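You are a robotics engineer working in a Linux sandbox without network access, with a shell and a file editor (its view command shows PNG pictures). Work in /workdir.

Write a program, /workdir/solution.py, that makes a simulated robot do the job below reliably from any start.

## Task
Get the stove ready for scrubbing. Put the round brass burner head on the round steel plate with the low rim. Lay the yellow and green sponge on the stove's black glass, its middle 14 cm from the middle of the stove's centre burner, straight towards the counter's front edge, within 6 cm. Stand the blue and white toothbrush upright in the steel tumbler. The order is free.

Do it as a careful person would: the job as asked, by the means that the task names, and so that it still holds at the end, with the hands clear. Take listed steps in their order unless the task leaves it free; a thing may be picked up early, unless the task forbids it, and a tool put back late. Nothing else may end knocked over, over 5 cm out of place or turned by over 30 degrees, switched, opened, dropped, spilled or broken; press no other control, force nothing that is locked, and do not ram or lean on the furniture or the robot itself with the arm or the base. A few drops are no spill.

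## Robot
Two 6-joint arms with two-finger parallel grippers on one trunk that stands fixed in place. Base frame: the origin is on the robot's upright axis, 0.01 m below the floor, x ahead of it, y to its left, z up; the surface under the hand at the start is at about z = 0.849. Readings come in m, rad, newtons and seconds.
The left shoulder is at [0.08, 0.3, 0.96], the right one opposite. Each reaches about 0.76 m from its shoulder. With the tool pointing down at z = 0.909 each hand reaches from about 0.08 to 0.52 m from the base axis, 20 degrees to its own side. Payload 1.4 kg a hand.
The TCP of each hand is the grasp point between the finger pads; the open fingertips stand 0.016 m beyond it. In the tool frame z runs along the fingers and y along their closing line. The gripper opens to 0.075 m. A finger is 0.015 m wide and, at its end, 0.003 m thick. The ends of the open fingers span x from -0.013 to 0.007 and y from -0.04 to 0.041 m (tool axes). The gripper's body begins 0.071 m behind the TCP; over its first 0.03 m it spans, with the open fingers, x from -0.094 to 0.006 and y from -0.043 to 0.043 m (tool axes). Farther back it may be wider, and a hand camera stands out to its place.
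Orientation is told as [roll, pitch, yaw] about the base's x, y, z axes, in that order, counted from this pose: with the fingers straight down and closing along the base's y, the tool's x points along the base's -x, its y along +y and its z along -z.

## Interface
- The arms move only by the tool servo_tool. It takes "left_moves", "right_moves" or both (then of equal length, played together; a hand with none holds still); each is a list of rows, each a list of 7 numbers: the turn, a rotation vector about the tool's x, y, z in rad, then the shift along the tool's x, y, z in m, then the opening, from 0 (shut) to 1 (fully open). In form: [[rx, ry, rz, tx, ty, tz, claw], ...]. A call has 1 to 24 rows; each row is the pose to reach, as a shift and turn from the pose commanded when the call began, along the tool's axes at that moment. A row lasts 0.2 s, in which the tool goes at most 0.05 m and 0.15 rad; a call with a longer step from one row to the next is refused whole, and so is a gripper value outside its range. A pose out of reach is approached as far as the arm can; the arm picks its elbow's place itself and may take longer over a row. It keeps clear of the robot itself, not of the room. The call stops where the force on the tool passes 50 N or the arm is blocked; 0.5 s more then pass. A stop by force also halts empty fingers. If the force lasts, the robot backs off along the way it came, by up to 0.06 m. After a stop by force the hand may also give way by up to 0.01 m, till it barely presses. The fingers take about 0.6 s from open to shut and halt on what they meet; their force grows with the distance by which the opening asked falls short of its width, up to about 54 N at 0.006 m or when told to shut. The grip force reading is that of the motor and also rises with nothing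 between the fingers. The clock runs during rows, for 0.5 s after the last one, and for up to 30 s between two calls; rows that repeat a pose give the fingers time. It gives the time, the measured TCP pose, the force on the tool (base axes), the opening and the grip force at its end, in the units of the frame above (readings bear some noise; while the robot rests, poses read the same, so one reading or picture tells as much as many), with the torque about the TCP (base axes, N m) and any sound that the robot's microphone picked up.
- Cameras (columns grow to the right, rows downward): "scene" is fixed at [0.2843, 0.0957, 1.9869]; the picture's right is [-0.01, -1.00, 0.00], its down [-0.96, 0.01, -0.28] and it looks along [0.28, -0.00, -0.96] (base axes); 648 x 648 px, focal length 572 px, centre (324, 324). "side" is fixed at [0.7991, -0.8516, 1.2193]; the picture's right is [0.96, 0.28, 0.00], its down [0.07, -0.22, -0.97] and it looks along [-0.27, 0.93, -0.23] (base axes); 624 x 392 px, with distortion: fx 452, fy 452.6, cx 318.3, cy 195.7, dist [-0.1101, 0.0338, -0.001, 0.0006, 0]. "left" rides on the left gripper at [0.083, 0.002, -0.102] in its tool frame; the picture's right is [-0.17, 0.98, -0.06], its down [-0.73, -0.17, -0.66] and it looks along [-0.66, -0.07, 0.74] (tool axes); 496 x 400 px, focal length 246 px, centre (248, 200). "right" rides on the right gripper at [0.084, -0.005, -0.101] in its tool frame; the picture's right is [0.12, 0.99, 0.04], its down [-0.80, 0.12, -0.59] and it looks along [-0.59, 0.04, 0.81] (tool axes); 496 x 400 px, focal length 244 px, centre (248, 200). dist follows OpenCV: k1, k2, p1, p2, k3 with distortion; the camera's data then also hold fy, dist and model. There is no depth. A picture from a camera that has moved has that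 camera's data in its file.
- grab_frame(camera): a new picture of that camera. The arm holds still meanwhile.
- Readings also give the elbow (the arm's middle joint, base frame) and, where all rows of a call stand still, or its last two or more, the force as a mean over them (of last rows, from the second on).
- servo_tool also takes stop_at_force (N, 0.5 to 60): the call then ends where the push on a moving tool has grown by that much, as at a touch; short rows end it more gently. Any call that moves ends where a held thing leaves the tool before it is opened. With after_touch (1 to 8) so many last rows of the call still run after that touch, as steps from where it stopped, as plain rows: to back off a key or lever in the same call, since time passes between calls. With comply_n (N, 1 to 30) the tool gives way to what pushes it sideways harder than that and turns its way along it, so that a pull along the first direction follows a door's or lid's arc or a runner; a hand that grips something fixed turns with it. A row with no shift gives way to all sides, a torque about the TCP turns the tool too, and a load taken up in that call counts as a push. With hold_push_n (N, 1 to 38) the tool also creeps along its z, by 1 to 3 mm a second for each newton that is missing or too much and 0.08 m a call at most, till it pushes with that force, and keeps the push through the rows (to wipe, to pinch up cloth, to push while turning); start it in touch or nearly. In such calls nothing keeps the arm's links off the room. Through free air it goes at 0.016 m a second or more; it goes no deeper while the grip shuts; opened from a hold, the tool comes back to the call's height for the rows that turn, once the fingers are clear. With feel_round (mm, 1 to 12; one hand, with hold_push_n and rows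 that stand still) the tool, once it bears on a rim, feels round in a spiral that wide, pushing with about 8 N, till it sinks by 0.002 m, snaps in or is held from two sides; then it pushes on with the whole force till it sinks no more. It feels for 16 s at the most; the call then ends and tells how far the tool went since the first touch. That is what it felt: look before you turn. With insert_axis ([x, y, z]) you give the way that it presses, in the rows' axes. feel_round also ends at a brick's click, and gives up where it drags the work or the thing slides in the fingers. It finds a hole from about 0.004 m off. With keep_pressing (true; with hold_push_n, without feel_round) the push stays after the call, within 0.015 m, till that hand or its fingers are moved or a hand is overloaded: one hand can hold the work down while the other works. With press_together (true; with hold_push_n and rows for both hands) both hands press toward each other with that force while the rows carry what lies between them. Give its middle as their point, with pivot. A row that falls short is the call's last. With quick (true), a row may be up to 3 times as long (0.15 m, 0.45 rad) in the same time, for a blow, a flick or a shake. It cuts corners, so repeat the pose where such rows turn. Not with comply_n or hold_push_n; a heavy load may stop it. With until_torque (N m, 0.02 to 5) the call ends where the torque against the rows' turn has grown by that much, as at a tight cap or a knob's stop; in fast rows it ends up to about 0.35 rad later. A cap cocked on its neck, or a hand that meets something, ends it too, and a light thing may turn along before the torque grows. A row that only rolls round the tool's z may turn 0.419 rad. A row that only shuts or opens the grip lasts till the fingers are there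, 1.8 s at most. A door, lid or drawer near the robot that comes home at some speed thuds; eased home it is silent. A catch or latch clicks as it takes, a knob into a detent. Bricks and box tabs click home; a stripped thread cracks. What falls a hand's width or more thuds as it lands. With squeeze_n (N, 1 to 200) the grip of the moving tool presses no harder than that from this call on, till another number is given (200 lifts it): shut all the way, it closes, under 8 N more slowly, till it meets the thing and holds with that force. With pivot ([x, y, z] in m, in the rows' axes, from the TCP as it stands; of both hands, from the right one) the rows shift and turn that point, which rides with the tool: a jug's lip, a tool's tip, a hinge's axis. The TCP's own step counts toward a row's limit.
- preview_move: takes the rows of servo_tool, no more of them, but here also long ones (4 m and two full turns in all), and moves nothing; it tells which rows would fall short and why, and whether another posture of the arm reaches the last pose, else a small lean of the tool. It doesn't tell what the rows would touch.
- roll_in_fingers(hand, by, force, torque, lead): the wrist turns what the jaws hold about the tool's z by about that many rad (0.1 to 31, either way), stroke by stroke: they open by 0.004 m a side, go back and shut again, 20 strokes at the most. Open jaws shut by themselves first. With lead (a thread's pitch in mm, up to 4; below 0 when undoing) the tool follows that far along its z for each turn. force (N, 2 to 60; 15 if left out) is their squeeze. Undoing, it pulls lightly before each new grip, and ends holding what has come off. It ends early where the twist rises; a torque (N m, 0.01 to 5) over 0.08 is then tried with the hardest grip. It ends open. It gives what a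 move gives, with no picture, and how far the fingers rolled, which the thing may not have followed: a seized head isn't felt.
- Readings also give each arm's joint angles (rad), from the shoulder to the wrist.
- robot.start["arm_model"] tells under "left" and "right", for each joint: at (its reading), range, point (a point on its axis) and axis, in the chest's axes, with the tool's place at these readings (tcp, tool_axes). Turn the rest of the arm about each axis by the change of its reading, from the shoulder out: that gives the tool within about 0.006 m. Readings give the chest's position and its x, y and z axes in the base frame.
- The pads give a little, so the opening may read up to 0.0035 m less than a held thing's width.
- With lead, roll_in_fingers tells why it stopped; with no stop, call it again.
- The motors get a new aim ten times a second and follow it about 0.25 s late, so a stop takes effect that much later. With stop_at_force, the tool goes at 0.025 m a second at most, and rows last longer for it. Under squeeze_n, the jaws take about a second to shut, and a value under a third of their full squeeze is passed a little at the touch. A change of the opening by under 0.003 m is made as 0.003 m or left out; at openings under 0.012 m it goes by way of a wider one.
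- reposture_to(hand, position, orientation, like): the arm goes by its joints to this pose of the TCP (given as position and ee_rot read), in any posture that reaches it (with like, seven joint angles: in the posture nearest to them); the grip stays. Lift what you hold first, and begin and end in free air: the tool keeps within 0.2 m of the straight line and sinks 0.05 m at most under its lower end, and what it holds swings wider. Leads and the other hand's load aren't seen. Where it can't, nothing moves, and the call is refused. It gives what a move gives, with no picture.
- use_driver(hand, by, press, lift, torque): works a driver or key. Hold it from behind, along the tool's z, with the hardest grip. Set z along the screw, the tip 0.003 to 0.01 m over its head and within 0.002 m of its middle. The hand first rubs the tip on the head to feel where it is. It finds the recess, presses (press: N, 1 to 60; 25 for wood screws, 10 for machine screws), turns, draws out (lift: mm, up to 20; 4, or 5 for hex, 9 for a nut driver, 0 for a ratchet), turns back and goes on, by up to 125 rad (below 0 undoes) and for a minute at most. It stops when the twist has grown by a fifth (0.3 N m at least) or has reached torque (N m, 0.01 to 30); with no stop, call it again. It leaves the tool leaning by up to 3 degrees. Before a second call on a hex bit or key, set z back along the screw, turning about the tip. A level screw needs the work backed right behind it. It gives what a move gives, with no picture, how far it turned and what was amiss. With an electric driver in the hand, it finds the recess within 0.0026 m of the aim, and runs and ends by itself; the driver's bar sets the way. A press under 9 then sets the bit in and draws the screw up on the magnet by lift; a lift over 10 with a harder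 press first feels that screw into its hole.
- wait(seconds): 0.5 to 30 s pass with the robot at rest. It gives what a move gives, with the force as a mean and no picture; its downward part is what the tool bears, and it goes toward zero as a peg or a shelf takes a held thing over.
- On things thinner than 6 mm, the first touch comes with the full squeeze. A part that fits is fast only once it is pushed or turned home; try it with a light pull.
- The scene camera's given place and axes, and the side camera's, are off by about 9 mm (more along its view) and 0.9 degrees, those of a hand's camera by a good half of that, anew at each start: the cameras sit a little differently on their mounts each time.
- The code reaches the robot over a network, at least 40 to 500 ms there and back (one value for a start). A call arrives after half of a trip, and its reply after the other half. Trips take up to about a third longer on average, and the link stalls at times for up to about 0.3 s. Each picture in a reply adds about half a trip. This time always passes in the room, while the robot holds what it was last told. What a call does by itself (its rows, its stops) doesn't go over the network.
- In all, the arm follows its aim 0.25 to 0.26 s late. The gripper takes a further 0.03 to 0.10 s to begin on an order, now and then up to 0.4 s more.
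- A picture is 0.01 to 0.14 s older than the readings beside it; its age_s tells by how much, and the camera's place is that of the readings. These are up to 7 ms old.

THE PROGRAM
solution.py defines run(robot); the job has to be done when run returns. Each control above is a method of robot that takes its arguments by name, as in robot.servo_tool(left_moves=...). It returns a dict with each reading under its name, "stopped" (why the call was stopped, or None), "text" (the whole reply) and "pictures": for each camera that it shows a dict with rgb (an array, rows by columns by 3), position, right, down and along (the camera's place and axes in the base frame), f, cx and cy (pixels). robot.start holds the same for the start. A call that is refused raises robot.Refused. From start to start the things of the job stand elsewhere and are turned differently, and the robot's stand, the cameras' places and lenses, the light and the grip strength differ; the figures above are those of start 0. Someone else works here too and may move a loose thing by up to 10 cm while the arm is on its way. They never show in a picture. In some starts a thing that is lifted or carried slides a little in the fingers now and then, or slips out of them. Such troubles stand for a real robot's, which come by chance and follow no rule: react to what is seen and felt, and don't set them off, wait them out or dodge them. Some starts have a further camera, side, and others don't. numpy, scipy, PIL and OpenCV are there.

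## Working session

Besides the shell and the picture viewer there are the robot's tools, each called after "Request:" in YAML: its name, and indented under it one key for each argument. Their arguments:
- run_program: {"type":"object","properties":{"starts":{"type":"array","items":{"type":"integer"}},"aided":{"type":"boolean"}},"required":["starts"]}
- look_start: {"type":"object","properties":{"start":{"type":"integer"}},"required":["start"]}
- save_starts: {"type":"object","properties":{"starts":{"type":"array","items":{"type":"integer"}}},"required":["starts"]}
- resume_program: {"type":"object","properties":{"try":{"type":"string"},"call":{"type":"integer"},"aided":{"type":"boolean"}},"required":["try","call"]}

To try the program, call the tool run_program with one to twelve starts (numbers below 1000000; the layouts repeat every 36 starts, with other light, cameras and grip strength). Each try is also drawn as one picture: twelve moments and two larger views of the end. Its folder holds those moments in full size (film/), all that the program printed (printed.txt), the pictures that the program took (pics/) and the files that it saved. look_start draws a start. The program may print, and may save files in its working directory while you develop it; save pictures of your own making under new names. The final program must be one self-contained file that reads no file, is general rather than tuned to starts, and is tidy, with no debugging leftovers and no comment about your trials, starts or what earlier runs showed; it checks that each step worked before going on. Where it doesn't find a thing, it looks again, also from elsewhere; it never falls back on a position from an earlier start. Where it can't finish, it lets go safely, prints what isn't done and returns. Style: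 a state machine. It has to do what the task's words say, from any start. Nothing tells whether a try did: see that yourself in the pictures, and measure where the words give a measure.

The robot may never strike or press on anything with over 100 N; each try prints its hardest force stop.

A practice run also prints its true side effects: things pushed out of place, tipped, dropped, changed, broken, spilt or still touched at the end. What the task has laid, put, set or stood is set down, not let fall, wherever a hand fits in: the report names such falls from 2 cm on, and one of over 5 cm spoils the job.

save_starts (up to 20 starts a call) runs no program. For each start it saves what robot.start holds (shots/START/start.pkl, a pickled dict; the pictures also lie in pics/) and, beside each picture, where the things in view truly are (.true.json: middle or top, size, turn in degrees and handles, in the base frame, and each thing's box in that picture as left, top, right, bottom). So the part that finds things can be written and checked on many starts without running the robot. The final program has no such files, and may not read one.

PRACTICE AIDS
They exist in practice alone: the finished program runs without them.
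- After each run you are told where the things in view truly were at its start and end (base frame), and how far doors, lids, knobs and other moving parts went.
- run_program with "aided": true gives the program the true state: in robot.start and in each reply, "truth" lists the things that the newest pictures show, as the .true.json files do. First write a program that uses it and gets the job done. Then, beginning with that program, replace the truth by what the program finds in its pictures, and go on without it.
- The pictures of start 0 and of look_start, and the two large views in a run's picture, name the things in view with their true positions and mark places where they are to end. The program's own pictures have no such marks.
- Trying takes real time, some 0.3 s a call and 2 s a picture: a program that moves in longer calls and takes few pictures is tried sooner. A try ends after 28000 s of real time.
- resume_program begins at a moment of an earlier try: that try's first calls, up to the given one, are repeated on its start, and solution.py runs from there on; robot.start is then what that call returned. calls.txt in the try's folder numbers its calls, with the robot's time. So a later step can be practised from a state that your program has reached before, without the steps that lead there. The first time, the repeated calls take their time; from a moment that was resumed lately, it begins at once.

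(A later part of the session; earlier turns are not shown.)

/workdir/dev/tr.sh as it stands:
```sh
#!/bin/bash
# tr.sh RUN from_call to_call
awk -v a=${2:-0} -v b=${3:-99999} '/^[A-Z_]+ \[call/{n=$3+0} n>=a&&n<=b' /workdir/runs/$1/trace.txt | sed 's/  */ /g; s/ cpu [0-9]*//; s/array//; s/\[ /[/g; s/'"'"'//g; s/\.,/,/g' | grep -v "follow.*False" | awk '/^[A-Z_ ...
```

```bash
cd /workdir/dev/src && cat 00_head.py 30_arm.py 40_things.py
```

```text
"""Gets the stove ready for scrubbing: burner head onto the plate, sponge onto the glass, toothbrush into the tumbler.

The scene camera gives the rough layout and checks the results. Each arm calibrates itself before its first use, from
its fingertips and the speckle of the counter, and then aims with its hand camera. Grips and paths are chosen with a
model of the arm and the kitchen. The class Job, at the end, is the state machine.
"""

import contextlib
import itertools
from collections import Counter, namedtuple

import cv2
import numpy as np
from scipy.optimize import least_squares
from scipy.sparse.csgraph import dijkstra
from scipy.spatial.transform import Rotation

# Nominal sizes in m. Heights of things count from the surface that they stand on.
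COUNTER_HEIGHT = 0.84
GLASS, TRAY_RIM, TRAY_RADIUS = 0.1, 0.103, 0.09
BURNER_SPAN, BURNER_SETBACK = 0.485, 0.1145
STOVE_FRONT, STOVE_BACK, STOVE_SIDE, KNOB_FRONT = -0.24, 0.17, 0.36, -0.277
HEAD_PROFILE = [(0.026, 0.0), (0.0345, 0.008), (0.0345, 0.013), (0.021, 0.024)]
SPONGE_LENGTH, SPONGE_WIDTH, SPONGE_HEIGHT = 0.09, 0.06, 0.032
BRUSH_LENGTH, BRUSH_AXIS, BLUE_MIDDLE = 0.19, 0.005, -0.037
BLUE_PROFILE = [(-0.071, 0.0078), (-0.045, 0.008), (-0.025, 0.0073), (-0.003, 0.0057)]
SPONGE_DISTANCE = 0.14
HUES = {"brass": (22, 66), "green": (72, 165), "yellow": (40, 72), "blue": (200, 255)}

FULL_OPENING = 0.075
FINGERTIPS = np.array([[0.006, -0.039, 0.016], [0.006, 0.039, 0.016]])
UP = np.array([0.0, 0.0, 1.0])
TOOL_DOWN = np.diag([-1.0, 1.0, -1.0, 1.0])


class Setback(Exception):
    """A step did not work."""


# The arms

class Arm:
    """Moves one arm and keeps its readings.

    Reading and command are postures as the motors count them. All other postures and poses are true ones: the
    calibration adds an offset to each joint and shifts the base so that the TCP of the home posture stays in place.
    """

    # Balls (x, y, z, radius) in the tool's axes; a finger's y counts outward from its pad.
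    FINGER = np.array([[0.002, 0.001, 0.011, 0.005], [-0.005, 0.001, 0.011, 0.005], [-0.003, 0.002, -0.008, 0.009],
                       [-0.005, 0.007, -0.03, 0.011], [-0.025, 0.007, -0.028, 0.011], [-0.008, 0.013, -0.055, 0.014],
                       [-0.035, 0.013, -0.055, 0.014], [-0.06, 0.012, -0.057, 0.014], [-0.082, 0.01, -0.068, 0.013]])
    BODY = np.array([[x, y, -0.087, 0.018] for x in (-0.011, -0.044, -0.077) for y in (-0.03, 0.0, 0.03)]
                    + [[-0.044, 0.0, z, 0.033] for z in (-0.125, -0.165)]
                    + [[x, 0.0, -0.109, 0.008] for x in (0.0, 0.016, 0.032, 0.048, 0.064)])
    FINGER_HULL = np.array([[x, y, 0.016] for x in (0.007, -0.01) for y in (0.0, 0.003)]
                           + [[x, y, z] for x, z in ((0.007, -0.06), (0.007, -0.08), (-0.094, -0.07)) for y in (0.0, 0.028)])
    BODY_HULL = np.array(list(itertools.product((0.0, -0.094), (-0.07, 0.07), (-0.069, -0.14))))
    STIFFNESS = np.array([80.0, 80.0, 80.0, 10.0, 10.0, 10.0])

    def __init__(self, robot, hand):
        self.robot, self.hand = robot, hand
        points = robot.start["arm_model"][hand]["point"]
        base = np.array([*points[0][:2], points[1][2]]) + robot.start["chest position"]
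        self.nominal = self.kinematics = Kinematics(base)
        self.offsets = np.zeros(6)
        self.calibrated = False
        self.counter, self.scene_fix = COUNTER_HEIGHT, np.eye(4)
        self.take(robot.start)
        self.home = self.command = self.reading
        self.command_known = True
        self.claw, self.load = self.opening, 0.0
        self.told_mount = self.mount = inverse(self.pose) @ camera_pose(robot.start["pictures"][hand])

    def take(self, reply):
        rotation = Rotation.from_euler("xyz", reply[self.hand + "_ee_rot"]).as_rotvec()
        self.reading = self.nominal.posture(motion(rotation, reply[self.hand + "_position"]) @ TOOL_DOWN)
        self.opening = reply[self.hand + "_opening"]
        self.reply = reply

    @property
    def posture(self):
        return self.reading + self.offsets

    @property
    def pose(self):
        return self.kinematics.pose(self.posture)

    def kinematics_with(self, offsets):
        shifted = origin(self.nominal.pose(self.home + offsets)) - origin(self.nominal.pose(self.home))
        return Kinematics(self.nominal.base - shifted)

    def leeway(self, poses):
        """How far each joint is from its limits. A nearly straight elbow, where readings go astray, counts as one."""
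        postures = np.stack([self.kinematics.posture(poses) - self.offsets, self.nominal.posture(poses)])
        return np.minimum(postures - Kinematics.LOW - [0, 0, 0.27, 0, 0, 0], Kinematics.HIGH - postures).min(0)

    def heading_to(self, point):
        return heading_of(point - self.kinematics.base)

    def balls(self, postures, opening):
        """The middles and radii of balls round the hand (fingers first), the wrist and the forearm."""
        _, elbow, wrist, hub, tool = self.kinematics.chain(postures)
        finger = self.FINGER[:, :3] + np.multiply.outer(opening, [[0, 0.5, 0]])
        body = np.vstack([self.BODY, [*origin(self.mount @ shift([0, 0, -0.012])), 0.018]])
        links = [origin(hub @ shift([-0.06, 0, 0]))] + [wrist + (elbow - wrist) * share for share in (0, 0.25, 0.5, 1)]
        middles = [carry(tool, part) for part in (finger, finger * [1, -1, 1], body[:, :3])] + [np.stack(links, -2)]
        return np.concatenate(middles, -2), np.r_[self.FINGER[:, 3], self.FINGER[:, 3], body[:, 3], [0.042] * len(links)]

    def look(self):
        shot = self.robot.grab_frame(camera=self.hand)["pictures"][self.hand]
        self.reading = self.nominal.posture(camera_pose(shot) @ inverse(self.told_mount))
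        picture = Picture(shot, self.pose @ self.mount)
        finger = self.FINGER_HULL + [0, self.opening / 2, 0]
        for part in (finger, finger * [1, -1, 1], self.BODY_HULL):
            picture.hide(part, self.mount)
        return picture

    def hide_in(self, picture):
        """Marks what the arm hides in a picture from above."""
        *joints, hub, _ = self.kinematics.chain(self.posture)
        for a, b in zip(joints, joints[1:] + [origin(hub)]):
            picture.hide(np.vstack([a + circle(0.06), b + circle(0.06)]))
        for middle, radius in zip(*self.balls(self.posture, self.opening)):
            picture.hide(middle + circle(radius + 0.006))

    def play(self, commands, **options):
        for first in range(0, len(commands), 24):
            part = np.clip(commands[first:first + 24], Kinematics.LOW + [0, 0, 0.15, 0, 0, 0], Kinematics.HIGH)
            steps = inverse(self.nominal.pose(self.command)) @ self.nominal.pose(part)
            rows = np.c_[rotation_of(steps), origin(steps), np.full(len(part), np.clip(self.claw / FULL_OPENING, 0, 1))]
            self.take(self.robot.servo_tool(**{self.hand + "_moves": rows.tolist()}, **options))
            self.command = part[-1]
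            if self.reply["stopped"] or "out of reach" in self.reply["text"]:
                self.command, self.command_known = self.reading, False
                raise Setback(f"the {self.hand} arm stopped short ({self.reply['stopped'] or 'out of reach'})")

    def restate_command(self):
        """After a stop the commanded pose is unknown; this commands the present one outright."""
        if not self.command_known:
            command, pose = self.reading, self.nominal.pose(self.reading) @ TOOL_DOWN
            angles = Rotation.from_matrix(pose[:3, :3]).as_euler("xyz")
            self.take(self.robot.reposture_to(hand=self.hand, position=origin(pose).tolist(), orientation=angles.tolist(),
                                              like=self.reply[self.hand + "_joint angles"]))
            self.command, self.command_known = command, True

    def lag(self, posture):
        """By how much friction keeps each joint behind its command."""
        reach = apart(origin(self.kinematics.pose(posture)), self.kinematics.base)
        return np.array([0.004, 0.002 + 0.025 * reach ** 2, 0.007, 0.007, 0.005, 0.005])

    def sag(self, posture):
        """By how much the load in the hand pulls each joint off its command."""
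        rises = self.kinematics.pose(posture + 1e-4 * np.eye(6))[:, 2, 3] - self.kinematics.pose(posture)[2, 3]
        return -self.load * rises / 1e-4 / self.STIFFNESS

    def follow(self, waypoints, pace=1.0):
        """Goes through the postures, easing in and out, with the command ahead of each joint by its lag."""
        waypoints = [self.posture, *waypoints]
        fine = np.concatenate([np.linspace(a, b, 40) for a, b in zip(waypoints, waypoints[1:])])
        poses = self.kinematics.pose(fine)
        steps = inverse(poses[:-1]) @ poses[1:]
        rows = np.maximum(np.linalg.norm(origin(steps), axis=1) / 0.034, np.linalg.norm(rotation_of(steps), axis=1) / 0.115)
        rows = np.concatenate([[0], np.cumsum(np.maximum(rows, np.abs(np.diff(fine, axis=0)).max(1) / 0.2))]) / pace
        count = int(np.ceil(rows[-1])) + 2
        speeds = np.minimum(np.minimum(np.arange(count), np.arange(count)[::-1]) + 1, 3)
        marks = np.cumsum(speeds) / speeds.sum() * rows[-1]
        commands, previous, lead = [], self.posture, self.command - self.reading + self.sag(self.posture)
        for posture in np.array([np.interp(marks, rows, joint) for joint in fine.T]).T:
            change, lag = posture - previous, self.lag(posture)
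            held = np.clip(lead, -lag, lag)
            wanted = held + (lag * np.sign(change) - held) * np.minimum(np.abs(change) / 0.008, 1)
            lead = lead + np.clip(wanted - lead, -0.012, 0.012)
            commands.append(posture - self.offsets + lead - self.sag(posture))
            previous = posture
        self.play(commands)

    def jacobian(self):
        """For each joint, the TCP's shift and the tool's turn (as a shift at 0.12 m) per radian, in the tool's axes."""
        steps = inverse(self.pose) @ self.kinematics.pose(self.posture + 1e-4 * np.eye(6))
        return np.c_[origin(steps), 0.12 * rotation_of(steps)].T / 1e-4

    def settle(self, pose, across=0.002):
        """Nudges the joints through their friction until the tool is at the pose, most exactly across the fingers."""
        for _ in range(10):
            step = inverse(self.pose) @ pose
            miss = np.concatenate([origin(step), 0.12 * rotation_of(step)])
            if abs(miss[1]) < across and np.linalg.norm(miss) < 0.005:
                return
            jacobian = self.jacobian()
            change = np.linalg.solve(jacobian.T @ jacobian + 0.025 ** 2 * np.eye(6), jacobian.T @ miss)
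            if np.linalg.norm(miss) < 0.005:
                joint = np.argmax(jacobian[1] ** 2 / (jacobian ** 2).sum(0))
                change = np.eye(6)[joint] * miss[1] / jacobian[1, joint]
            change *= np.abs(change) * np.linalg.norm(jacobian, axis=0) > min(across, 0.0012)
            lead = self.command - self.reading + self.sag(self.posture)
            slack = np.maximum(0.6 * self.lag(self.posture) - lead * np.sign(change), 0)
            command = self.command + np.clip(0.8 * change + np.sign(change) * slack, -0.025, 0.025)
            self.play([np.clip(command, self.reading - 0.07, self.reading + 0.07)])

    def touch_down(self, pose, early, beyond, firmness=0.0055):
        """Sinks straight down on the pose until the tool stops following; returns how far above the pose that was.

        The touch is expected between early above the pose and beyond below it. Firmness is the way that the command
        goes on after the touch.
        """
        def above(height, drift=0.0):
            return self.kinematics.posture(shift(UP * height + drift) @ pose)

        self.follow([above(self.pose[2, 3] - pose[2, 3] - 0.014)], 0.3)
        height, missed = self.pose[2, 3] - pose[2, 3], 0.0
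        while height > -beyond and missed < (firmness if height < early else 0.012):
            step = np.clip(height - early, 0.004, 0.004 if missed else 0.01)
            drift = np.clip(0.5 * (origin(pose) - origin(self.pose)) * [1, 1, 0], -0.002, 0.002) * (missed == 0)
            self.play([self.command + above(height - step, drift) - above(height)])
            sunk, height = height - (self.pose[2, 3] - pose[2, 3]), self.pose[2, 3] - pose[2, 3]
            missed = 0.0 if sunk > 0.6 * step else missed + step - sunk
        return height

    def set_claw(self, opening, squeeze=200, rows=1):
        self.claw = opening
        self.play([self.command] * rows, squeeze_n=squeeze)


# The things to move. A thing's pose is that of the middle of its underside; a grip is a pose of the tool in its axes.

class Vessel:
    """A round steel vessel on the counter. Its place is the middle of its foot."""

    def __init__(self, kitchen, radius, rim, floor, least_score):
        self.kitchen, self.radius, self.rim, self.floor, self.least_score = kitchen, radius, rim, floor, least_score
        self.place = self.place_from_above = None
        self.sighted = self.found = False

    def spot(self, picture, near=None, cell=0.002):
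        """Its place in this picture, anywhere on the counter or near a point, or None. Where it was, less will do."""
        view = TopView(picture, self.kitchen.counter + self.rim, near, 0.85 if near is None else self.radius + 0.14, cell)
        allowed = self.kitchen.beside_stove(view.points) & (near is None or apart(view.points, near) < 0.125)
        for score, middle in bright_discs(view, self.radius, allowed):
            stained = colour_mask(view.rgb, "brass", 0.3)[apart(view.points, middle) < self.radius].mean() > 0.5
            expected = self.place is not None and apart(middle, self.place) < 0.015
            if score + 0.2 * expected > self.least_score and not stained:
                return middle - UP * self.rim
        return None

    def find(self, picture):
        """A vessel that is not found still counts as an obstacle where it was."""
        place = self.spot(picture)
        self.found, self.sighted = place is not None, False
        if self.found:
            self.place = self.place_from_above = place

    def seen(self):
        return self.found

    def sight(self, picture):
        """Refines the place from a picture taken close by; tells whether the vessel is in it."""
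        place = self.spot(picture, self.place, 0.0012)
        self.sighted = place is not None
        self.place = place if self.sighted else self.place
        return self.sighted

    def follow(self, scene):
        """Tells whether the scene picture shows that the vessel has been moved, and takes its new place."""
        place = None if self.place is None else self.spot(scene, self.place_from_above)
        moved = place is not None and apart(place, self.place_from_above) > 0.008
        if moved:
            self.place, self.place_from_above, self.sighted = place, place, False
        return moved

    def holds(self, point, margin=0.0):
        return self.place is not None and apart(point, self.place) < self.radius - margin


class Thing:
    relayable = True
    upper_only = shiny_disc = False
    vessel = None
    across, tips_above, weight = 0.002, 0.0, 0.0
    rise = lift = 0.04

    def __init__(self, kitchen):
        self.kitchen, self.pose, self.last_place, self.empty_places = kitchen, None, None, []

    def mask(self, rgb):
        return colour_mask(rgb, self.colour)

    def rough_masks(self, view):
        """(doubt, mask) for the ways in which the thing can look from afar."""
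        return [(0.0, colour_mask(view.rgb, self.colour))]

    def spot(self, picture):
        """Seeks the thing in the whole picture, on the counter and on the stove; returns its pose or None."""
        kitchen, found, camera = self.kitchen, [(np.inf, None)], origin(picture.pose)
        for floor, allowed in ((0.0, kitchen.beside_stove), (GLASS, kitchen.on_stove)):
            view = TopView(picture, kitchen.counter + floor + self.patch_height)
            for doubt, mask in self.rough_masks(view):
                for misfit, pose in rate_patches(view, mask, self.patch_size, self.shiny_disc):
                    place = origin(pose)
                    if allowed(place) and apart(place, camera) < 2 * (camera - place)[2]:
                        expected = self.last_place is not None and apart(place, self.last_place) < 0.05
                        refuted = sum(apart(place, each) < 0.02 for each in self.empty_places)
                        found.append((misfit + doubt - 0.2 * expected + 0.2 * refuted, pose))
        misfit, pose = min(found, key=lambda each: each[0])
        return kitchen.resting(pose) if misfit < 0.5 else None

    def find(self, picture):
        self.pose = self.spot(picture)

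    def seen(self):
        return self.pose is not None

    def aim(self, picture):
        """Refines the pose from a picture taken close by; tells whether the thing is in it."""
        for swing in self.swings:
            def placed(p):
                return shift(p[:3]) @ self.pose @ turn(2, swing + p[3]) @ np.diag([1 + p[4]] * 3 + [1])

            pose, misfit = fit_outline(picture, self.mask(picture.rgb), self.model, placed, [0.06, 0.06, 0.004, 0.6, 0.02], self.upper_only)
            if misfit < 2.5:
                self.pose = standing(origin(pose), heading_of(pose[:3, 0]))
                return True
        return False

    def held_grip(self, picture, tool, grip):
        """The grip as the picture shows it: the thing may have slid or swung between the pads."""
        def placed(p):
            return tool @ shift(p[:3]) @ turn(1, p[3]) @ inverse(grip) @ np.diag([1 + p[4]] * 3 + [1])

        pose, misfit = fit_outline(picture, self.mask(picture.rgb), self.model, placed, [0.006, 0.002, 0.004, 0.15, 0.02], self.upper_only)
        return inverse(motion(rotation_of(pose), origin(pose))) @ tool if misfit < 3.5 else grip

    def facing(self, arm):
        return self.pose

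    def opening(self, approach):
        """How wide the fingers must stand to straddle the thing."""
        along, across = np.abs(approach[..., 0, 1]), np.abs(approach[..., 1, 1])
        return np.minimum((self.claw + 0.015 * along) / across, FULL_OPENING)

    def grip(self, x, heading, tilt, skew=0.0, lean=0.0):
        """The tool with its pads on either side of the point x of the thing's long axis.

        The open fingers may stand skewed or leaned sideways: the thing turns square to them as they shut.
        """
        turned = turn(2, heading + skew) @ turn(0, lean) @ pointing(0.0, tilt)
        across, closing, along = (turned[..., :3, k] for k in range(3))
        sunk = np.maximum(-0.006 * across[..., 2], 0.009 * across[..., 2])
        tips = sunk + np.maximum(self.tips_above, np.abs(closing[..., 2]) * (self.opening(turned) / 2 + 0.002))
        depth = np.clip((self.grip_height - tips) / -along[..., 2], 0.003, 0.012)
        place = np.stack(np.broadcast_arrays(x, 0.0, tips), -1) + along * [1, 1, 0] * depth[..., None]
        return shift(place) @ turned @ shift([0, 0, -FINGERTIPS[0, 2]])

    def laid(self, grip, spots, headings, pitches):
        """Poses of the tool that bring the thing down on the spots, with the tool turned to the headings and pitched."""
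        turned = turn(2, headings) @ turn(1, -pitches) @ turn(2, np.pi / 2 - heading_of(grip[:3, 1]))
        corners = carry(turned, self.hull)
        offset = corners.mean(-2) * [1, 1, 0] + UP * corners[..., 2].min(-1)[:, None]
        return shift(spots - offset) @ turned @ grip


class BurnerHead(Thing):
    name, place = "burner head", "on the plate"
    colour, patch_size, patch_height = "brass", (0.069, 0.069), 0.012
    model = hull = np.vstack([circle(*ring) for ring in HEAD_PROFILE])
    balls = np.c_[circle(0.023, 0.012, 8), np.full(8, 0.012)]
    claw, squeeze, widths = FULL_OPENING, 45, (0.058, 0.073)
    relayable, upper_only, shiny_disc, swings, across = False, True, True, [0.0], 0.0008
    rise, grip_height, weight = 0.03, 0.0105, 1.3

    def __init__(self, kitchen):
        super().__init__(kitchen)
        self.vessel = kitchen.plate

    def rough_masks(self, view):
        masks = [colour_mask(view.rgb, "brass", saturation) for saturation in (0.22, 0.32, 0.13, 0.06)]
        in_glare = self.vessel.holds(view.points)
        return [(0.0, masks[0]), (0.1, masks[1]), (0.05, masks[2] & in_glare), (0.1, masks[3] & in_glare)]

    def facing(self, arm):
        return standing(origin(self.pose), arm.heading_to(origin(self.pose)))

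    def holds(self):
        x, heading, tilt = grid([0.0], [0.0], np.radians(np.arange(0, 84, 3)))
        return (x, heading, tilt), (tilt - 0.35) ** 2

    def slants(self):
        skew, lean = grid([0.0, -0.3, 0.3, -0.7, 0.7, -1.4, 1.4], [0.0])
        return (skew, lean), 2 * np.abs(skew)

    def targets(self, arm, grip):
        plate = self.vessel.place
        offsets = np.vstack([np.zeros(3), circle(0.02, count=8), circle(0.04, count=8)])
        index, heading, pitch = grid(np.arange(len(offsets)), np.arange(-1.2, 1.3, 0.3), np.radians(np.arange(-32, 25, 4)))
        poses = self.laid(grip, plate + offsets[index] + UP * self.vessel.floor, arm.heading_to(plate) + heading, pitch)
        return poses, (pitch / 0.4) ** 2 + 0.5 * heading ** 2 + (np.linalg.norm(offsets[index], axis=1) / 0.04) ** 2

    def done(self):
        return self.seen() and self.vessel.holds(origin(self.pose), 0.048)


class Sponge(Thing):
    name, place = "sponge", "on the glass before the centre burner"
    colour, patch_size, patch_height = "green", (SPONGE_LENGTH, SPONGE_WIDTH), SPONGE_HEIGHT
    model = np.vstack([circle(radius, z, 12) + [x, y, 0] for x in (-0.039, 0.039) for y in (-0.024, 0.024)
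                       for radius, z in ((0.003, 0.0), (0.006, 0.003), (0.006, SPONGE_HEIGHT - 0.002), (0.004, SPONGE_HEIGHT))])
    hull = np.array(list(itertools.product((-0.045, 0.045), (-0.03, 0.03), (0.0, SPONGE_HEIGHT))))
    balls = np.array([[x, y, 0.016, 0.017] for x in (-0.03, 0.0, 0.03) for y in (-0.015, 0.015)])
    claw, squeeze, widths = FULL_OPENING, 6, (0.015, 0.068)
    swings = [0.0, 1.0, -1.0]
    tips_above, grip_height = 0.008, 0.02

    def mask(self, rgb):
        layers = vivid_mask(rgb, "green", 0.35) | vivid_mask(rgb, "yellow", 0.6)
        return cv2.morphologyEx(layers.astype(np.uint8), cv2.MORPH_CLOSE, np.ones((7, 7))) > 0

    def rough_masks(self, view):
        head = self.kitchen.head
        free = apart(view.points, origin(head.pose)) > 0.045 if head.seen() else True
        return [(0.0, colour_mask(view.rgb, "green")), (0.1, vivid_mask(view.rgb, "green", 0.5)),
                (0.25, colour_mask(view.rgb, "yellow", 0.3, 110) & free)]

    def holds(self):
        back, heading, tilt = grid([0.004, 0.014, 0.024], [0.0, np.pi], np.radians([0, 12, 22, 30, 36, 41, 45, 48, 54, 60]))
        return (-back * np.cos(heading), heading, tilt), 0.6 * (back / 0.024) ** 2

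    def slants(self):
        skew, lean = grid([0.0, -0.12, 0.12, -0.24, 0.24], [0.0, -0.1, 0.1, -0.2, 0.2, -0.28, 0.28])
        return (skew, lean), 40 * skew ** 2 + 40 * lean ** 2

    def targets(self, arm, grip):
        goal = self.kitchen.sponge_goal()
        short, heading, pitch = grid([0.02, 0.026, 0.032, 0.038], np.arange(-0.6, 0.7, 0.2), np.radians(np.arange(0, 29, 2)))
        poses = self.laid(grip, goal - np.outer(short, level(arm.heading_to(goal))), arm.heading_to(goal) + heading, pitch)
        free = (self.kitchen.distances(carry(poses @ inverse(grip), self.balls[:, :3]), self)[1] > 0.017).all(-1)
        return poses, np.where(free, 1.5 * (pitch / 0.4) ** 2 + heading ** 2 + ((short - 0.018) / 0.014) ** 2, np.inf)

    def done(self):
        return self.seen() and apart(origin(self.pose), self.kitchen.sponge_goal()) < 0.052


class Toothbrush(Thing):
    name, place = "toothbrush", "upright in the tumbler"
    colour, patch_size, patch_height = "blue", (0.068, 0.015), BRUSH_AXIS
    model = np.vstack([circle(radius, x, 16)[:, ::-1] * [1, 1, 0.7] + UP * BRUSH_AXIS for x, radius in BLUE_PROFILE])
    balls = np.array([[x, 0.0, 0.008, 0.008] for x in np.linspace(-0.088, 0.088, 11)])
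    claw, squeeze, widths = 0.03, 40, (0.0025, 0.02)
    swings = [0.0, 1.0, -1.0]
    rise, lift, grip_height = 0.03, 0.12, BRUSH_AXIS

    def __init__(self, kitchen):
        super().__init__(kitchen)
        self.vessel, self.evidence, self.upright = kitchen.tumbler, 0.0, False

    def mask(self, rgb):
        return vivid_mask(rgb, "blue", 0.3)

    def find(self, picture):
        """The brush lies somewhere, or else it stands upright if its blue handle shows in the tumbler's mouth."""
        tumbler, inside = self.vessel, 0.0
        if tumbler.seen():
            view = TopView(picture, self.kitchen.counter + tumbler.rim, tumbler.place, tumbler.radius, 0.001)
            inside = (colour_mask(view.rgb, "blue", 0.15, 25) & view.valid & tumbler.holds(view.points, 0.003)).sum()
            picture.hide(tumbler.place + circle(tumbler.radius + 0.004, tumbler.rim))
        self.pose, self.evidence = self.spot(picture), 0.0
        self.upright = self.pose is None and inside > 25
        if self.pose is not None:
            self.pose = self.pose @ shift([-BLUE_MIDDLE, 0, 0])
            self.orient(picture, 0.5)

    def seen(self):
        return self.upright or self.pose is not None

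    def handle_shows(self, picture, pose):
        """Whether the blue handle of the brush in this pose is in plain view."""
        x, y = np.meshgrid(np.linspace(-0.065, -0.02, 16), np.linspace(-0.015, 0.015, 11))
        rgb, valid = picture.sample(carry(pose, np.stack([x, y, np.full_like(x, BRUSH_AXIS)], -1)))
        return (colour_mask(rgb, "blue", 0.3) & valid).any(0).mean() > 0.4

    def orient(self, picture, weight):
        self.evidence += weight * bristle_evidence(picture, self.pose)
        if self.evidence >= 0:
            return False
        self.evidence *= -1
        self.pose = self.pose @ standing([2 * BLUE_MIDDLE, 0, 0], np.pi)
        return True

    def aim(self, picture):
        return super().aim(picture) and (not self.orient(picture, 1.0) or super().aim(picture))

    def holds(self):
        x, heading, tilt = grid([0.015, -0.015, 0.035, -0.055], [0.0, np.pi], np.radians([-16, -8, 0, 10, 20, 30, 38, 45]))
        return (x, heading, tilt), 2 * tilt ** 2 + 30 * np.abs(x - 0.015)

    def slants(self):
        skew, lean = grid([0.0, -0.2, 0.2, -0.45, 0.45, -0.7, 0.7, -0.95, 0.95], [0.0, -0.08, 0.08, -0.16, 0.16, -0.28, 0.28])
        return (skew, lean), 6 * skew ** 2 + 160 * lean ** 2

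    def targets(self, arm, grip):
        tumbler = self.vessel
        heading, lean = grid(np.arange(-1.5, 1.6, 0.25), np.radians([10, 14]))
        foot = standing(tumbler.place + UP * tumbler.floor, arm.heading_to(tumbler.place) + heading)
        foot = foot @ shift(np.outer(0.024 - tumbler.rim * np.tan(lean), [1, 0, 0]))
        poses = foot @ turn(1, lean - np.pi / 2) @ shift([BRUSH_LENGTH / 2, 0, -BRUSH_AXIS]) @ grip
        return poses, heading ** 2 + ((lean - 0.22) / 0.1) ** 2

    def done(self):
        return self.upright
```

```bash
cd /workdir/dev/src && cat 50_kitchen.py; grep -n "^def \|^class \|    def " 10_geometry.py; cd ..; ./tr.sh 012_start9 100
```

```text
# The kitchen, and planning in it

class Kitchen:
    """What is known of the room: the counter's height and edge, the stove, the vessels and the things."""

    def __init__(self, arms):
        self.arms = arms
        self.counter = COUNTER_HEIGHT
        self.stove = self.edge = None
        self.plate = Vessel(self, radius=0.125, rim=0.026, floor=0.003, least_score=0.45)
        self.tumbler = Vessel(self, radius=0.037, rim=0.092, floor=0.004, least_score=0.6)
        self.vessels = self.plate, self.tumbler
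        self.head, self.sponge, self.brush = self.things = BurnerHead(self), Sponge(self), Toothbrush(self)

    def from_stove(self, points):
        return box_distance(local(self.stove, points)[..., :2], [STOVE_FRONT, -STOVE_SIDE], [STOVE_BACK, STOVE_SIDE])

    def on_stove(self, points):
        return self.from_stove(points) < 0

    def beside_stove(self, points):
        inward, sideways, _ = np.moveaxis(local(self.edge, points), -1, 0)
        return (inward > -0.01) & (inward < 0.55) & (np.abs(sideways) < 0.9) & ~self.on_stove(points)

    def bare(self, points, margin=0.03):
        """Where there is only the counter's stone, with this much room round it."""
        bare = (local(self.edge, points)[..., 0] > margin) & (self.from_stove(points) > margin + 0.04)
        for vessel in self.vessels:
            bare &= np.logical_not(vessel.holds(points, -margin))
        return bare

    def resting(self, pose):
        """The pose let down or raised on to the surface at its place."""
        place = origin(pose)
        floor = self.counter + GLASS * self.on_stove(place) + self.plate.floor * self.plate.holds(place)
        return shift(UP * (floor - place[2])) @ pose

    def sponge_goal(self):
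        return origin(self.stove) - self.edge[:3, 0] * SPONGE_DISTANCE + UP * GLASS

    def distances(self, points, without):
        """From each point to the surfaces that things lie on, and to everything else but one thing."""
        stove = local(self.stove, points)
        surfaces = np.minimum(box_distance(local(self.edge, points), [-0.02, -3, -1], [3, 3, 0]),
                              box_distance(stove, [STOVE_FRONT, -STOVE_SIDE, -1], [STOVE_BACK, STOVE_SIDE, GLASS]))
        others = [box_distance(stove, [KNOB_FRONT, -0.09, 0.036], [0, 0.09, 0.083]),
                  box_distance(stove, [-0.05, -STOVE_SIDE, -1], [1, STOVE_SIDE, GLASS + 0.045]),
                  box_distance(points, [-0.08, -0.39, 0], [0.18, 0.39, 0.895]),
                  post_distance(points, np.array([-0.05, 0, 0]), 0.04, 3)]
        others += [post_distance(stove, np.array([-BURNER_SETBACK, side * BURNER_SPAN / 2, 0]), 0.045, GLASS + 0.02) for side in (-1, 1)]
        plate, tumbler = self.vessels
        if plate.place is not None:
            surfaces = np.minimum(surfaces, post_distance(points, plate.place, plate.radius, plate.floor))
            over_rim = np.maximum(points[..., 2] - self.counter - plate.rim, 0)
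            others.append(np.hypot(apart(points, plate.place) - plate.radius, over_rim) - 0.003)
        if tumbler.place is not None:
            others.append(post_distance(points, tumbler.place, tumbler.radius + 0.002, tumbler.rim))
            if self.brush.pose is None and without is not self.brush:
                others.append(post_distance(points, tumbler.place, 0.075, BRUSH_LENGTH))
        for thing in self.things:
            if thing is not without and thing.pose is not None:
                middles, radii = thing.balls[:, :3], thing.balls[:, 3:]
                others.append(box_distance(local(thing.pose, points), (middles - radii).min(0), (middles + radii).max(0)))
        return surfaces, np.min(others, 0)

    def clearance(self, arm, postures, opening, thing=None, grip=None, touching=False):
        """The least room round the arm in each posture.

        The thing doesn't count as an obstacle; with a grip it rides in the hand. Touching fingers may be on a surface.
        """
        middles, radii = arm.balls(postures, opening)
        shoulder, elbow, _, _, tool = arm.kinematics.chain(postures)
        hand = len(radii) - 5
        own = np.minimum(rod_distance(middles, shoulder, elbow), post_distance(middles, arm.kinematics.base, 0.01, 0.0)) - 0.045
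        room = (own - radii)[..., :hand].min(-1)
        if grip is not None:
            middles = np.concatenate([middles, carry(tool @ inverse(grip), thing.balls[:, :3])], -2)
            radii = np.concatenate([radii, thing.balls[:, 3]])
        surfaces, others = self.distances(middles, thing)
        surfaces[..., :2 * len(arm.FINGER)] += 0.03 * touching
        other = next(each for each in self.arms if each is not arm)
        *joints, _, other_tool = other.kinematics.chain(other.posture)
        joints += [origin(other_tool), origin(other_tool @ other.mount)]
        for a, b, radius in zip(joints, joints[1:], (0.05, 0.06, 0.1, 0.03)):
            others = np.minimum(others, rod_distance(middles, a, b) - radius)
        return np.minimum(room, (np.minimum(surfaces, others) - radii).min(-1))

    def strain(self, arm, poses, opening, thing=None, touching=False, wanted=0.025):
        """For each pose of the tool: 0 if easy, more near a joint's limit or an obstacle, infinite if impossible."""
        postures = arm.kinematics.posture(poses)
        margin = arm.leeway(poses)
        possible = margin.min(-1) > 0.06
        strain = np.full(possible.shape, np.inf)
        if possible.any():
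            chosen = postures[possible], np.broadcast_to(opening, possible.shape)[possible]
            parts = zip(*(np.array_split(each, len(each) // 2000 + 1) for each in chosen))
            room = np.concatenate([self.clearance(arm, *part, thing, None, touching) for part in parts])
            tight = np.where(room > wanted - 0.022, 4 * (np.maximum(wanted - room, 0) / 0.022) ** 2, np.inf)
            strain[possible] = tight + ((np.maximum(0.25 - margin[possible], 0) / 0.2) ** 2).sum(-1)
        return strain

    def visit_strain(self, arm, thing, poses, rise, opening=None):
        """The strain of coming down on each of the poses from this far above it."""
        opening = np.broadcast_to(thing.claw if opening is None else opening, poses.shape[:-2])
        strain = self.strain(arm, poses, opening, thing, True)
        possible = np.isfinite(strain)
        strain[possible] += 0.5 * self.strain(arm, shift(UP * rise) @ poses[possible], opening[possible], thing, True)
        return strain

    def best_target(self, arm, thing, grip):
        """(cost, pose of the tool) for setting the thing down in its place."""
        poses, costs = thing.targets(arm, grip)
        costs = costs + self.visit_strain(arm, thing, poses, thing.lift)
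        return costs.min(), poses[costs.argmin()]

    def stopovers(self, thing):
        """Poses on the free counter, before the stove or near the thing, in which it could be laid to be taken anew."""
        here = local(self.edge, origin(thing.pose))[1]
        along = np.arange(min(here - 0.02, -STOVE_SIDE), max(here + 0.02, STOVE_SIDE), 0.04)
        inward, sideways, heading = grid([0.08, 0.12, 0.16, 0.2], along, np.arange(12) * np.pi / 6)
        poses = self.edge @ standing(np.c_[inward, sideways, 0 * inward], heading)
        points = carry(poses, thing.balls[:, :3])
        return poses[self.bare(points, 0.04).all(-1) & (self.distances(points, thing)[1].min(-1) > 0.04)]

    def pick_costs(self, arm, thing, approaches, grips):
        """The strain of each approach, counting the room that the thing needs to turn square to the fingers."""
        poses = thing.facing(arm) @ approaches
        room = self.distances(carry(poses @ inverse(grips)[:, None], thing.balls[:, :3]), thing)[1] - thing.balls[:, 3]
        lost = min(0.02, room[0, 0].min()) - room.min(-1)
        return self.visit_strain(arm, thing, poses, thing.rise, thing.opening(approaches)) + (np.maximum(lost, 0) / 0.008) ** 2

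    def plan(self, thing, favoured):
        """The cheapest way to bring the thing to its place, or first to a stopover; None if there is none."""
        (holds, hold_costs), (slants, slant_costs) = thing.holds(), thing.slants()
        grips, approaches = thing.grip(*holds), thing.grip(*(each[:, None] for each in holds), *slants)
        picks, best_approaches, finals, plans = {}, {}, {}, []
        for arm in self.arms:
            costs = self.pick_costs(arm, thing, approaches, grips) + slant_costs
            picks[arm], best_approaches[arm] = hold_costs + costs.min(1), approaches[np.arange(len(grips)), costs.argmin(1)]
            finals[arm] = np.array([self.best_target(arm, thing, grip)[0] if thing.relayable or pick < picks[arm].min() + 2 else np.inf
                                    for grip, pick in zip(grips, picks[arm])])
            hold = np.argmin(picks[arm] + finals[arm])
            plans.append(Plan(picks[arm][hold] + finals[arm][hold], arm, best_approaches[arm][hold], grips[hold], None))
        least = min((final + hold_costs).min() for final in finals.values())
        stopovers = self.stopovers(thing) if thing.relayable and min(plan.cost for plan in plans) > least + STOPOVER_COST else []
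        if len(stopovers):
            def visits(arm, costs):
                strain, useful = np.full((len(stopovers), len(grips)), np.inf), costs < costs.min() + 3
                strain[:, useful] = self.visit_strain(arm, thing, stopovers[:, None] @ grips[useful], thing.rise)
                return strain + costs

            onward = np.min([visits(arm, hold_costs + finals[arm]).min(1) for arm in self.arms], 0)
            onward += STOPOVER_COST + 3 * apart(origin(stopovers), origin(thing.pose))
            for arm in self.arms:
                costs = visits(arm, picks[arm]) + onward[:, None]
                stop, hold = np.unravel_index(costs.argmin(), costs.shape)
                plans.append(Plan(costs.min(), arm, best_approaches[arm][hold], grips[hold], stopovers[stop] @ grips[hold]))
        best = min(plans, key=lambda plan: plan.cost - 0.5 * (plan.arm is favoured))
        return best if np.isfinite(best.cost) else None

    def viewpoint(self, arm, point, tool, distance):
        """A pose, turned much like this one of the tool, whose camera has the point before the fingers; or None."""
        heading = arm.heading_to(point)
        swing, lean, nearer = grid([0.0, -0.4, 0.4], np.arange(-0.45, 1.0, 0.15), [0.0, 0.02, -0.03, -0.07, -0.12])
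        turned = turn(2, heading + swing) @ turn(1, -lean) @ turn(2, -heading) @ shift(-origin(tool)) @ tool
        poses = shift(point) @ turned @ shift(-origin(arm.mount) - np.outer(distance - nearer, [-0.35, 0.0, 0.94]))
        costs = 0.5 * self.strain(arm, poses, arm.opening, wanted=0.04) + 3 * np.abs(swing) + 2 * np.abs(lean) + 12 * np.abs(nearer)
        return poses[costs.argmin()] if np.isfinite(costs.min()) else None

    def path(self, arm, goal, thing=None, grip=None):
        """Postures that lead to this pose with room to spare; a carried thing stays low over the counter."""
        ends = [arm.posture, arm.kinematics.posture(goal)]
        at_ends = self.clearance(arm, np.array(ends), arm.opening, thing, grip)

        def judge(starts, stops):
            postures = np.linspace(starts, stops, 25, axis=1)
            room = self.clearance(arm, postures, arm.opening, thing, grip)
            places = origin(arm.kinematics.pose(postures))
            length = np.linalg.norm(np.diff(places, axis=1), axis=-1).sum(1) + 0.08 * np.abs(stops - starts).max(1)
            risk = 20 * (np.maximum(0.04 - room, 0) / 0.04) ** 2
            if grip is not None:
                risk += 60 * np.maximum(0.07 - local(self.edge, places)[..., 0], 0)
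            possible = room.min(1) > min(0.012, at_ends.min() - 0.002)
            return np.where(possible, 0.02 + length * (1 + risk.mean(1)), np.inf), room.min(1), risk.mean(1)

        _, room, risk = judge(ends[0][None], ends[1][None])
        if room[0] > min(0.035, at_ends.min() - 0.001) and (risk[0] < 0.3 or np.abs(ends[0] - ends[1]).max() < 0.3):
            return ends[1:]
        nodes = list(ends)
        for share in (0.0, 0.35, 0.65, 1.0):
            posture = ends[0] + (ends[1] - ends[0]) * share
            pose = arm.kinematics.pose(posture)
            for out, up in ((0, 0.04), (0, 0.09), (0, 0.16), (0, 0.24), (-0.06, 0.02), (-0.12, 0.06), (0.07, 0.05)):
                leaned = turn(2, posture[0]) @ turn(1, -np.arange(0, 0.9, 0.1)) @ turn(2, -posture[0]) @ shift(-origin(pose)) @ pose
                poses = shift(origin(pose) + level(posture[0]) * out + UP * up) @ leaned
                possible = np.isfinite(self.strain(arm, poses, arm.opening, thing))
                nodes += list(arm.kinematics.posture(poses[possible][:1]))
        nodes, pairs = np.array(nodes), np.triu_indices(len(nodes), 1)
        graph = np.zeros((len(nodes), len(nodes)))
        graph[pairs] = judge(nodes[pairs[0]], nodes[pairs[1]])[0]
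        costs, following = dijkstra(graph, directed=False, indices=1, return_predecessors=True)
        if np.isinf(costs[0]):
            raise Setback(f"the {arm.hand} arm has no clear way")
        route = [following[0]]
        while route[-1] != 1:
            route.append(following[route[-1]])
        return list(nodes[route])


Plan = namedtuple("Plan", "cost arm approach grip stopover")
STOPOVER_COST = 3.0
5:def unit(vector):
9:def wrap(angle):
13:def level(heading):
17:def heading_of(vector):
21:def apart(a, b):
26:def turn(axis, angle):
35:def shift(vector):
42:def motion(rotation_vector, vector):
48:def origin(pose):
52:def rotation_of(pose):
56:def inverse(pose):
60:def carry(pose, points):
64:def local(pose, points):
69:def standing(position, heading=0.0):
73:def pointing(heading, tilt):
78:def grid(*values):
83:def circle(radius, height=0.0, count=48):
87:def box_distance(points, low, high):
92:def post_distance(points, foot, radius, height):
97:def rod_distance(points, a, b):
103:def robust_fit(misfits, spreads):
107:    def residuals(scaled, knee):
117:class Kinematics:
125:    def __init__(self, base):
128:    def chain(self, posture):
133:        def link(length, angle):
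143:    def pose(self, posture):
146:    def posture(self, pose):

SURVE 101: found plate [3.2 -4.6] tumbler [4. -11.9] | burner DONE err [-2. -4.5 -8.2] | sponge DONE err [7.7 1.3 -6.7] | toothb err [2.8 -14.9 -6.7] yaw 1;
CHOOS 103: plan toothbrush (cost 1.11, right, tilt -16, x 0.039, q, ([5, 30, 101, 45, -15, 106.]), skew 11 lean 0, stop, None); matches 21 of 7 pictures; calib right [0. -0.5 -0. 1.3 -1.7 2.2] mount [1.4 -3.4 -8.2] counter 0.8399 [0.844, 0.958] ties 251 stove [-5.2 10.8] goal [764.4 404.5 939.9] edge -5.8;
SURVE 121: found plate [-2.3 5.9] tumbler [-1.3 2.2] | burner DONE err [-5.6 5. -5.1] | sponge DONE err [0.2 10.3 -3.6] | toothb err [-2.2 -1.4 -3.6] yaw 1;
CHOOS 123: plan toothbrush (cost 1.28, right, tilt -16, x 0.039, q, ([8, 27, 102, 45, -15, 109.]), skew 11 lean 0, stop, None);
APPRO 123: sight True [-0.1 1. ] [0.89, 0.58]; aim True misfit 0.34 scale 1.020 err [-1.2 -1.3 -0.3] yaw 0;
ALIGN 129: settle 0 miss [-0.7 0.6 1.5]; aim True misfit 0.51 scale 1.009 err [-1.6 -1.5 1.8] yaw 0;
GRASP 132: touch -3.6 miss [0.5 0.3 -3.6] z: 878.2/2 871.2/1 867.2/2 863.8/2 859.3/2 859.0/5 858.7/6 858.4/7; held misfit 0.37 scale 0.994 open 0.0072 seen err [-3.2 0.1 1.7] yaw 2 tilt 14/5 | assumed err [-4. -2.7 -0.2] yaw 2 tilt 14/1 | swing 5 slide [1.7 0.3 1.9];
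TRANS 143: target [576.3 -130.3 975.2] tilt 58 q [19. 21. 97. 3. 0. 0.] room 0.031; held misfit 0.58 scale 0.991 open 0.0072 seen err [7.1 4. 0.1] yaw 5 tilt 75/86 | assumed err [1.8 0.4 5.5] yaw 4 tilt 75/75 | swing -11 slide [5.5 1.7 2.5];
SET_D 147: settle 0 miss [-3.8 0.1 -2.3]; touch 8.3 miss [8.8 1.2 1.2] z: 1075.5/2 1067.7/3 1057.0/3 1046.0/2 1036.3/2 1029.6/1 1019.8/1 1011.4/2 1003.3/2 996.2/1 997.0/2 992.6/2 989.6/2 987.7/3 987.0/3 987.0/3; handle shows False;
SURVE 166: found plate [-2.3 5.9] tumbler [-66.1 -12. ] | burner DONE err [-5.6 5. -5.1] | sponge DONE err [0.2 10.8 -3.6] | toothb None;
SEARC 168: found plate [-2.3 5.9] tumbler [-66.1 -12. ] | burner DONE err [-5.6 5. -5.1] | sponge DONE err [0.2 10.8 -3.6] | toothb None; found plate [-2.3 5.9] tumbler [51.9 -36.3] | burner DONE err [-5.6 5. -5.1] | sponge DONE err [0.2 10.8 -3.6] | toothb None; found plate [-2.3 5.9] tumbler [51.9 -36.3] | burner DONE err [-5.6 5. -5.1] | sponge DONE err [0.2 10.8 -3.6] | toothb None; found plate [-2.3 5.9] tumbler [51.9 -36.3] | burner DONE err [-5.6 5. -5.1] | sponge DONE err [0.2 10.8 -3.6] | toothb None; found plate [-2.3 5.9] tumbler [51.9 -36.3] | burner DONE err [-5.6 5. -5.1] | sponge DONE err [0.2 10.8 -3.6] | toothb None; found plate [-2.3 5.9] tumbler [51.9 -36.3] | burner DONE err [-5.6 5. -5.1] | sponge DONE err [0.2 10.8 -3.6] | toothb None; found plate [-2.3 5.9] tumbler [51.9 -36.3] | burner DONE err [-5.6 5. -5.1] | sponge DONE err [0.2 10.8 -3.6] | toothb None; found plate [-2.3 5.9] tumbler [51.9 -36.3] | burner DONE err [-5.6 5. -5.1] | sponge DONE err [0.2 10.8 -3.6] | toothb None; found plate [-2.3 5.9] tumbler [51.9 -36.3] | burner DONE err [-5.6 5. -5.1] | sponge DONE err [0.2 10.8 -3.6] | toothb None; found plate [-2.3 5.9] tumbler [51.9 -36.3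] | burner DONE err [-5.6 5. -5.1] | sponge DONE err [0.2 10.8 -3.6] | toothb None; found plate [-2.3 5.9] tumbler [51.9 -36.3] | burner DONE err [-5.6 5. -5.1] | sponge DONE err [0.2 10.8 -3.6] | toothb None; found plate [-2.3 5.9] tumbler [51.9 -36.3] | burner DONE err [-5.6 5. -5.1] | sponge DONE err [0.2 10.8 -3.6] | toothb None; found plate [-2.3 5.9] tumbler [51.9 -36.3] | burner DONE err [-5.6 5. -5.1] | sponge DONE err [0.2 10.8 -3.6] | toothb None; found plate [-2.3 5.9] tumbler [51.9 -36.3] | burner DONE err [-5.6 5. -5.1] | sponge DONE err [0.2 10.8 -3.6] | toothb None; found plate [-2.3 5.9] tumbler [51.9 -36.3] | burner DONE err [-5.6 5. -5.1] | sponge DONE err [0.2 10.8 -3.6] | toothb None; found plate [-2.3 5.9] tumbler [51.9 -36.3] | burner DONE err [-5.6 5. -5.1] | sponge DONE err [0.2 10.8 -3.6] | toothb None; found plate [-2.3 5.9] tumbler [51.9 -36.3] | burner DONE err [-5.6 5. -5.1] | sponge DONE err [0.2 10.8 -3.6] | toothb None; found plate [-2.3 5.9] tumbler [51.9 -36.3] | burner DONE err [-5.6 5. -5.1] | sponge DONE err [0.2 10.8 -3.6] | toothb None; found plate [-2.3 5.9] tumbler [51.9 -36.3] | burner DONE err [-5.6 5. -5.1] | sponge DONE err [0.2 10.8 -3.6] | toothb None; found plate [-2.3 5.9] tumbler [51.9 -36.3] | burner DONE err [-5.6 5. -5.1] | sponge DONE err [0.2 10.8 -3.6] | toothb None; found plate [-2.3 5.9] tumbler [51.9 -36.3] | burner DONE err [-5.6 5. -5.1] | sponge DONE err [0.2 10.8 -3.6] | toothb None;The toothbrush or its place is not to be found.;
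LET_G 214:The burner head is on the plate.;The sponge is on the glass before the centre burner.;The toothbrush is NOT upright in the tumbler.;RESULT head 16 z3 t0 | sponge 2 b138 z116 | brush 81 z13 t16 tumbler t83;
```

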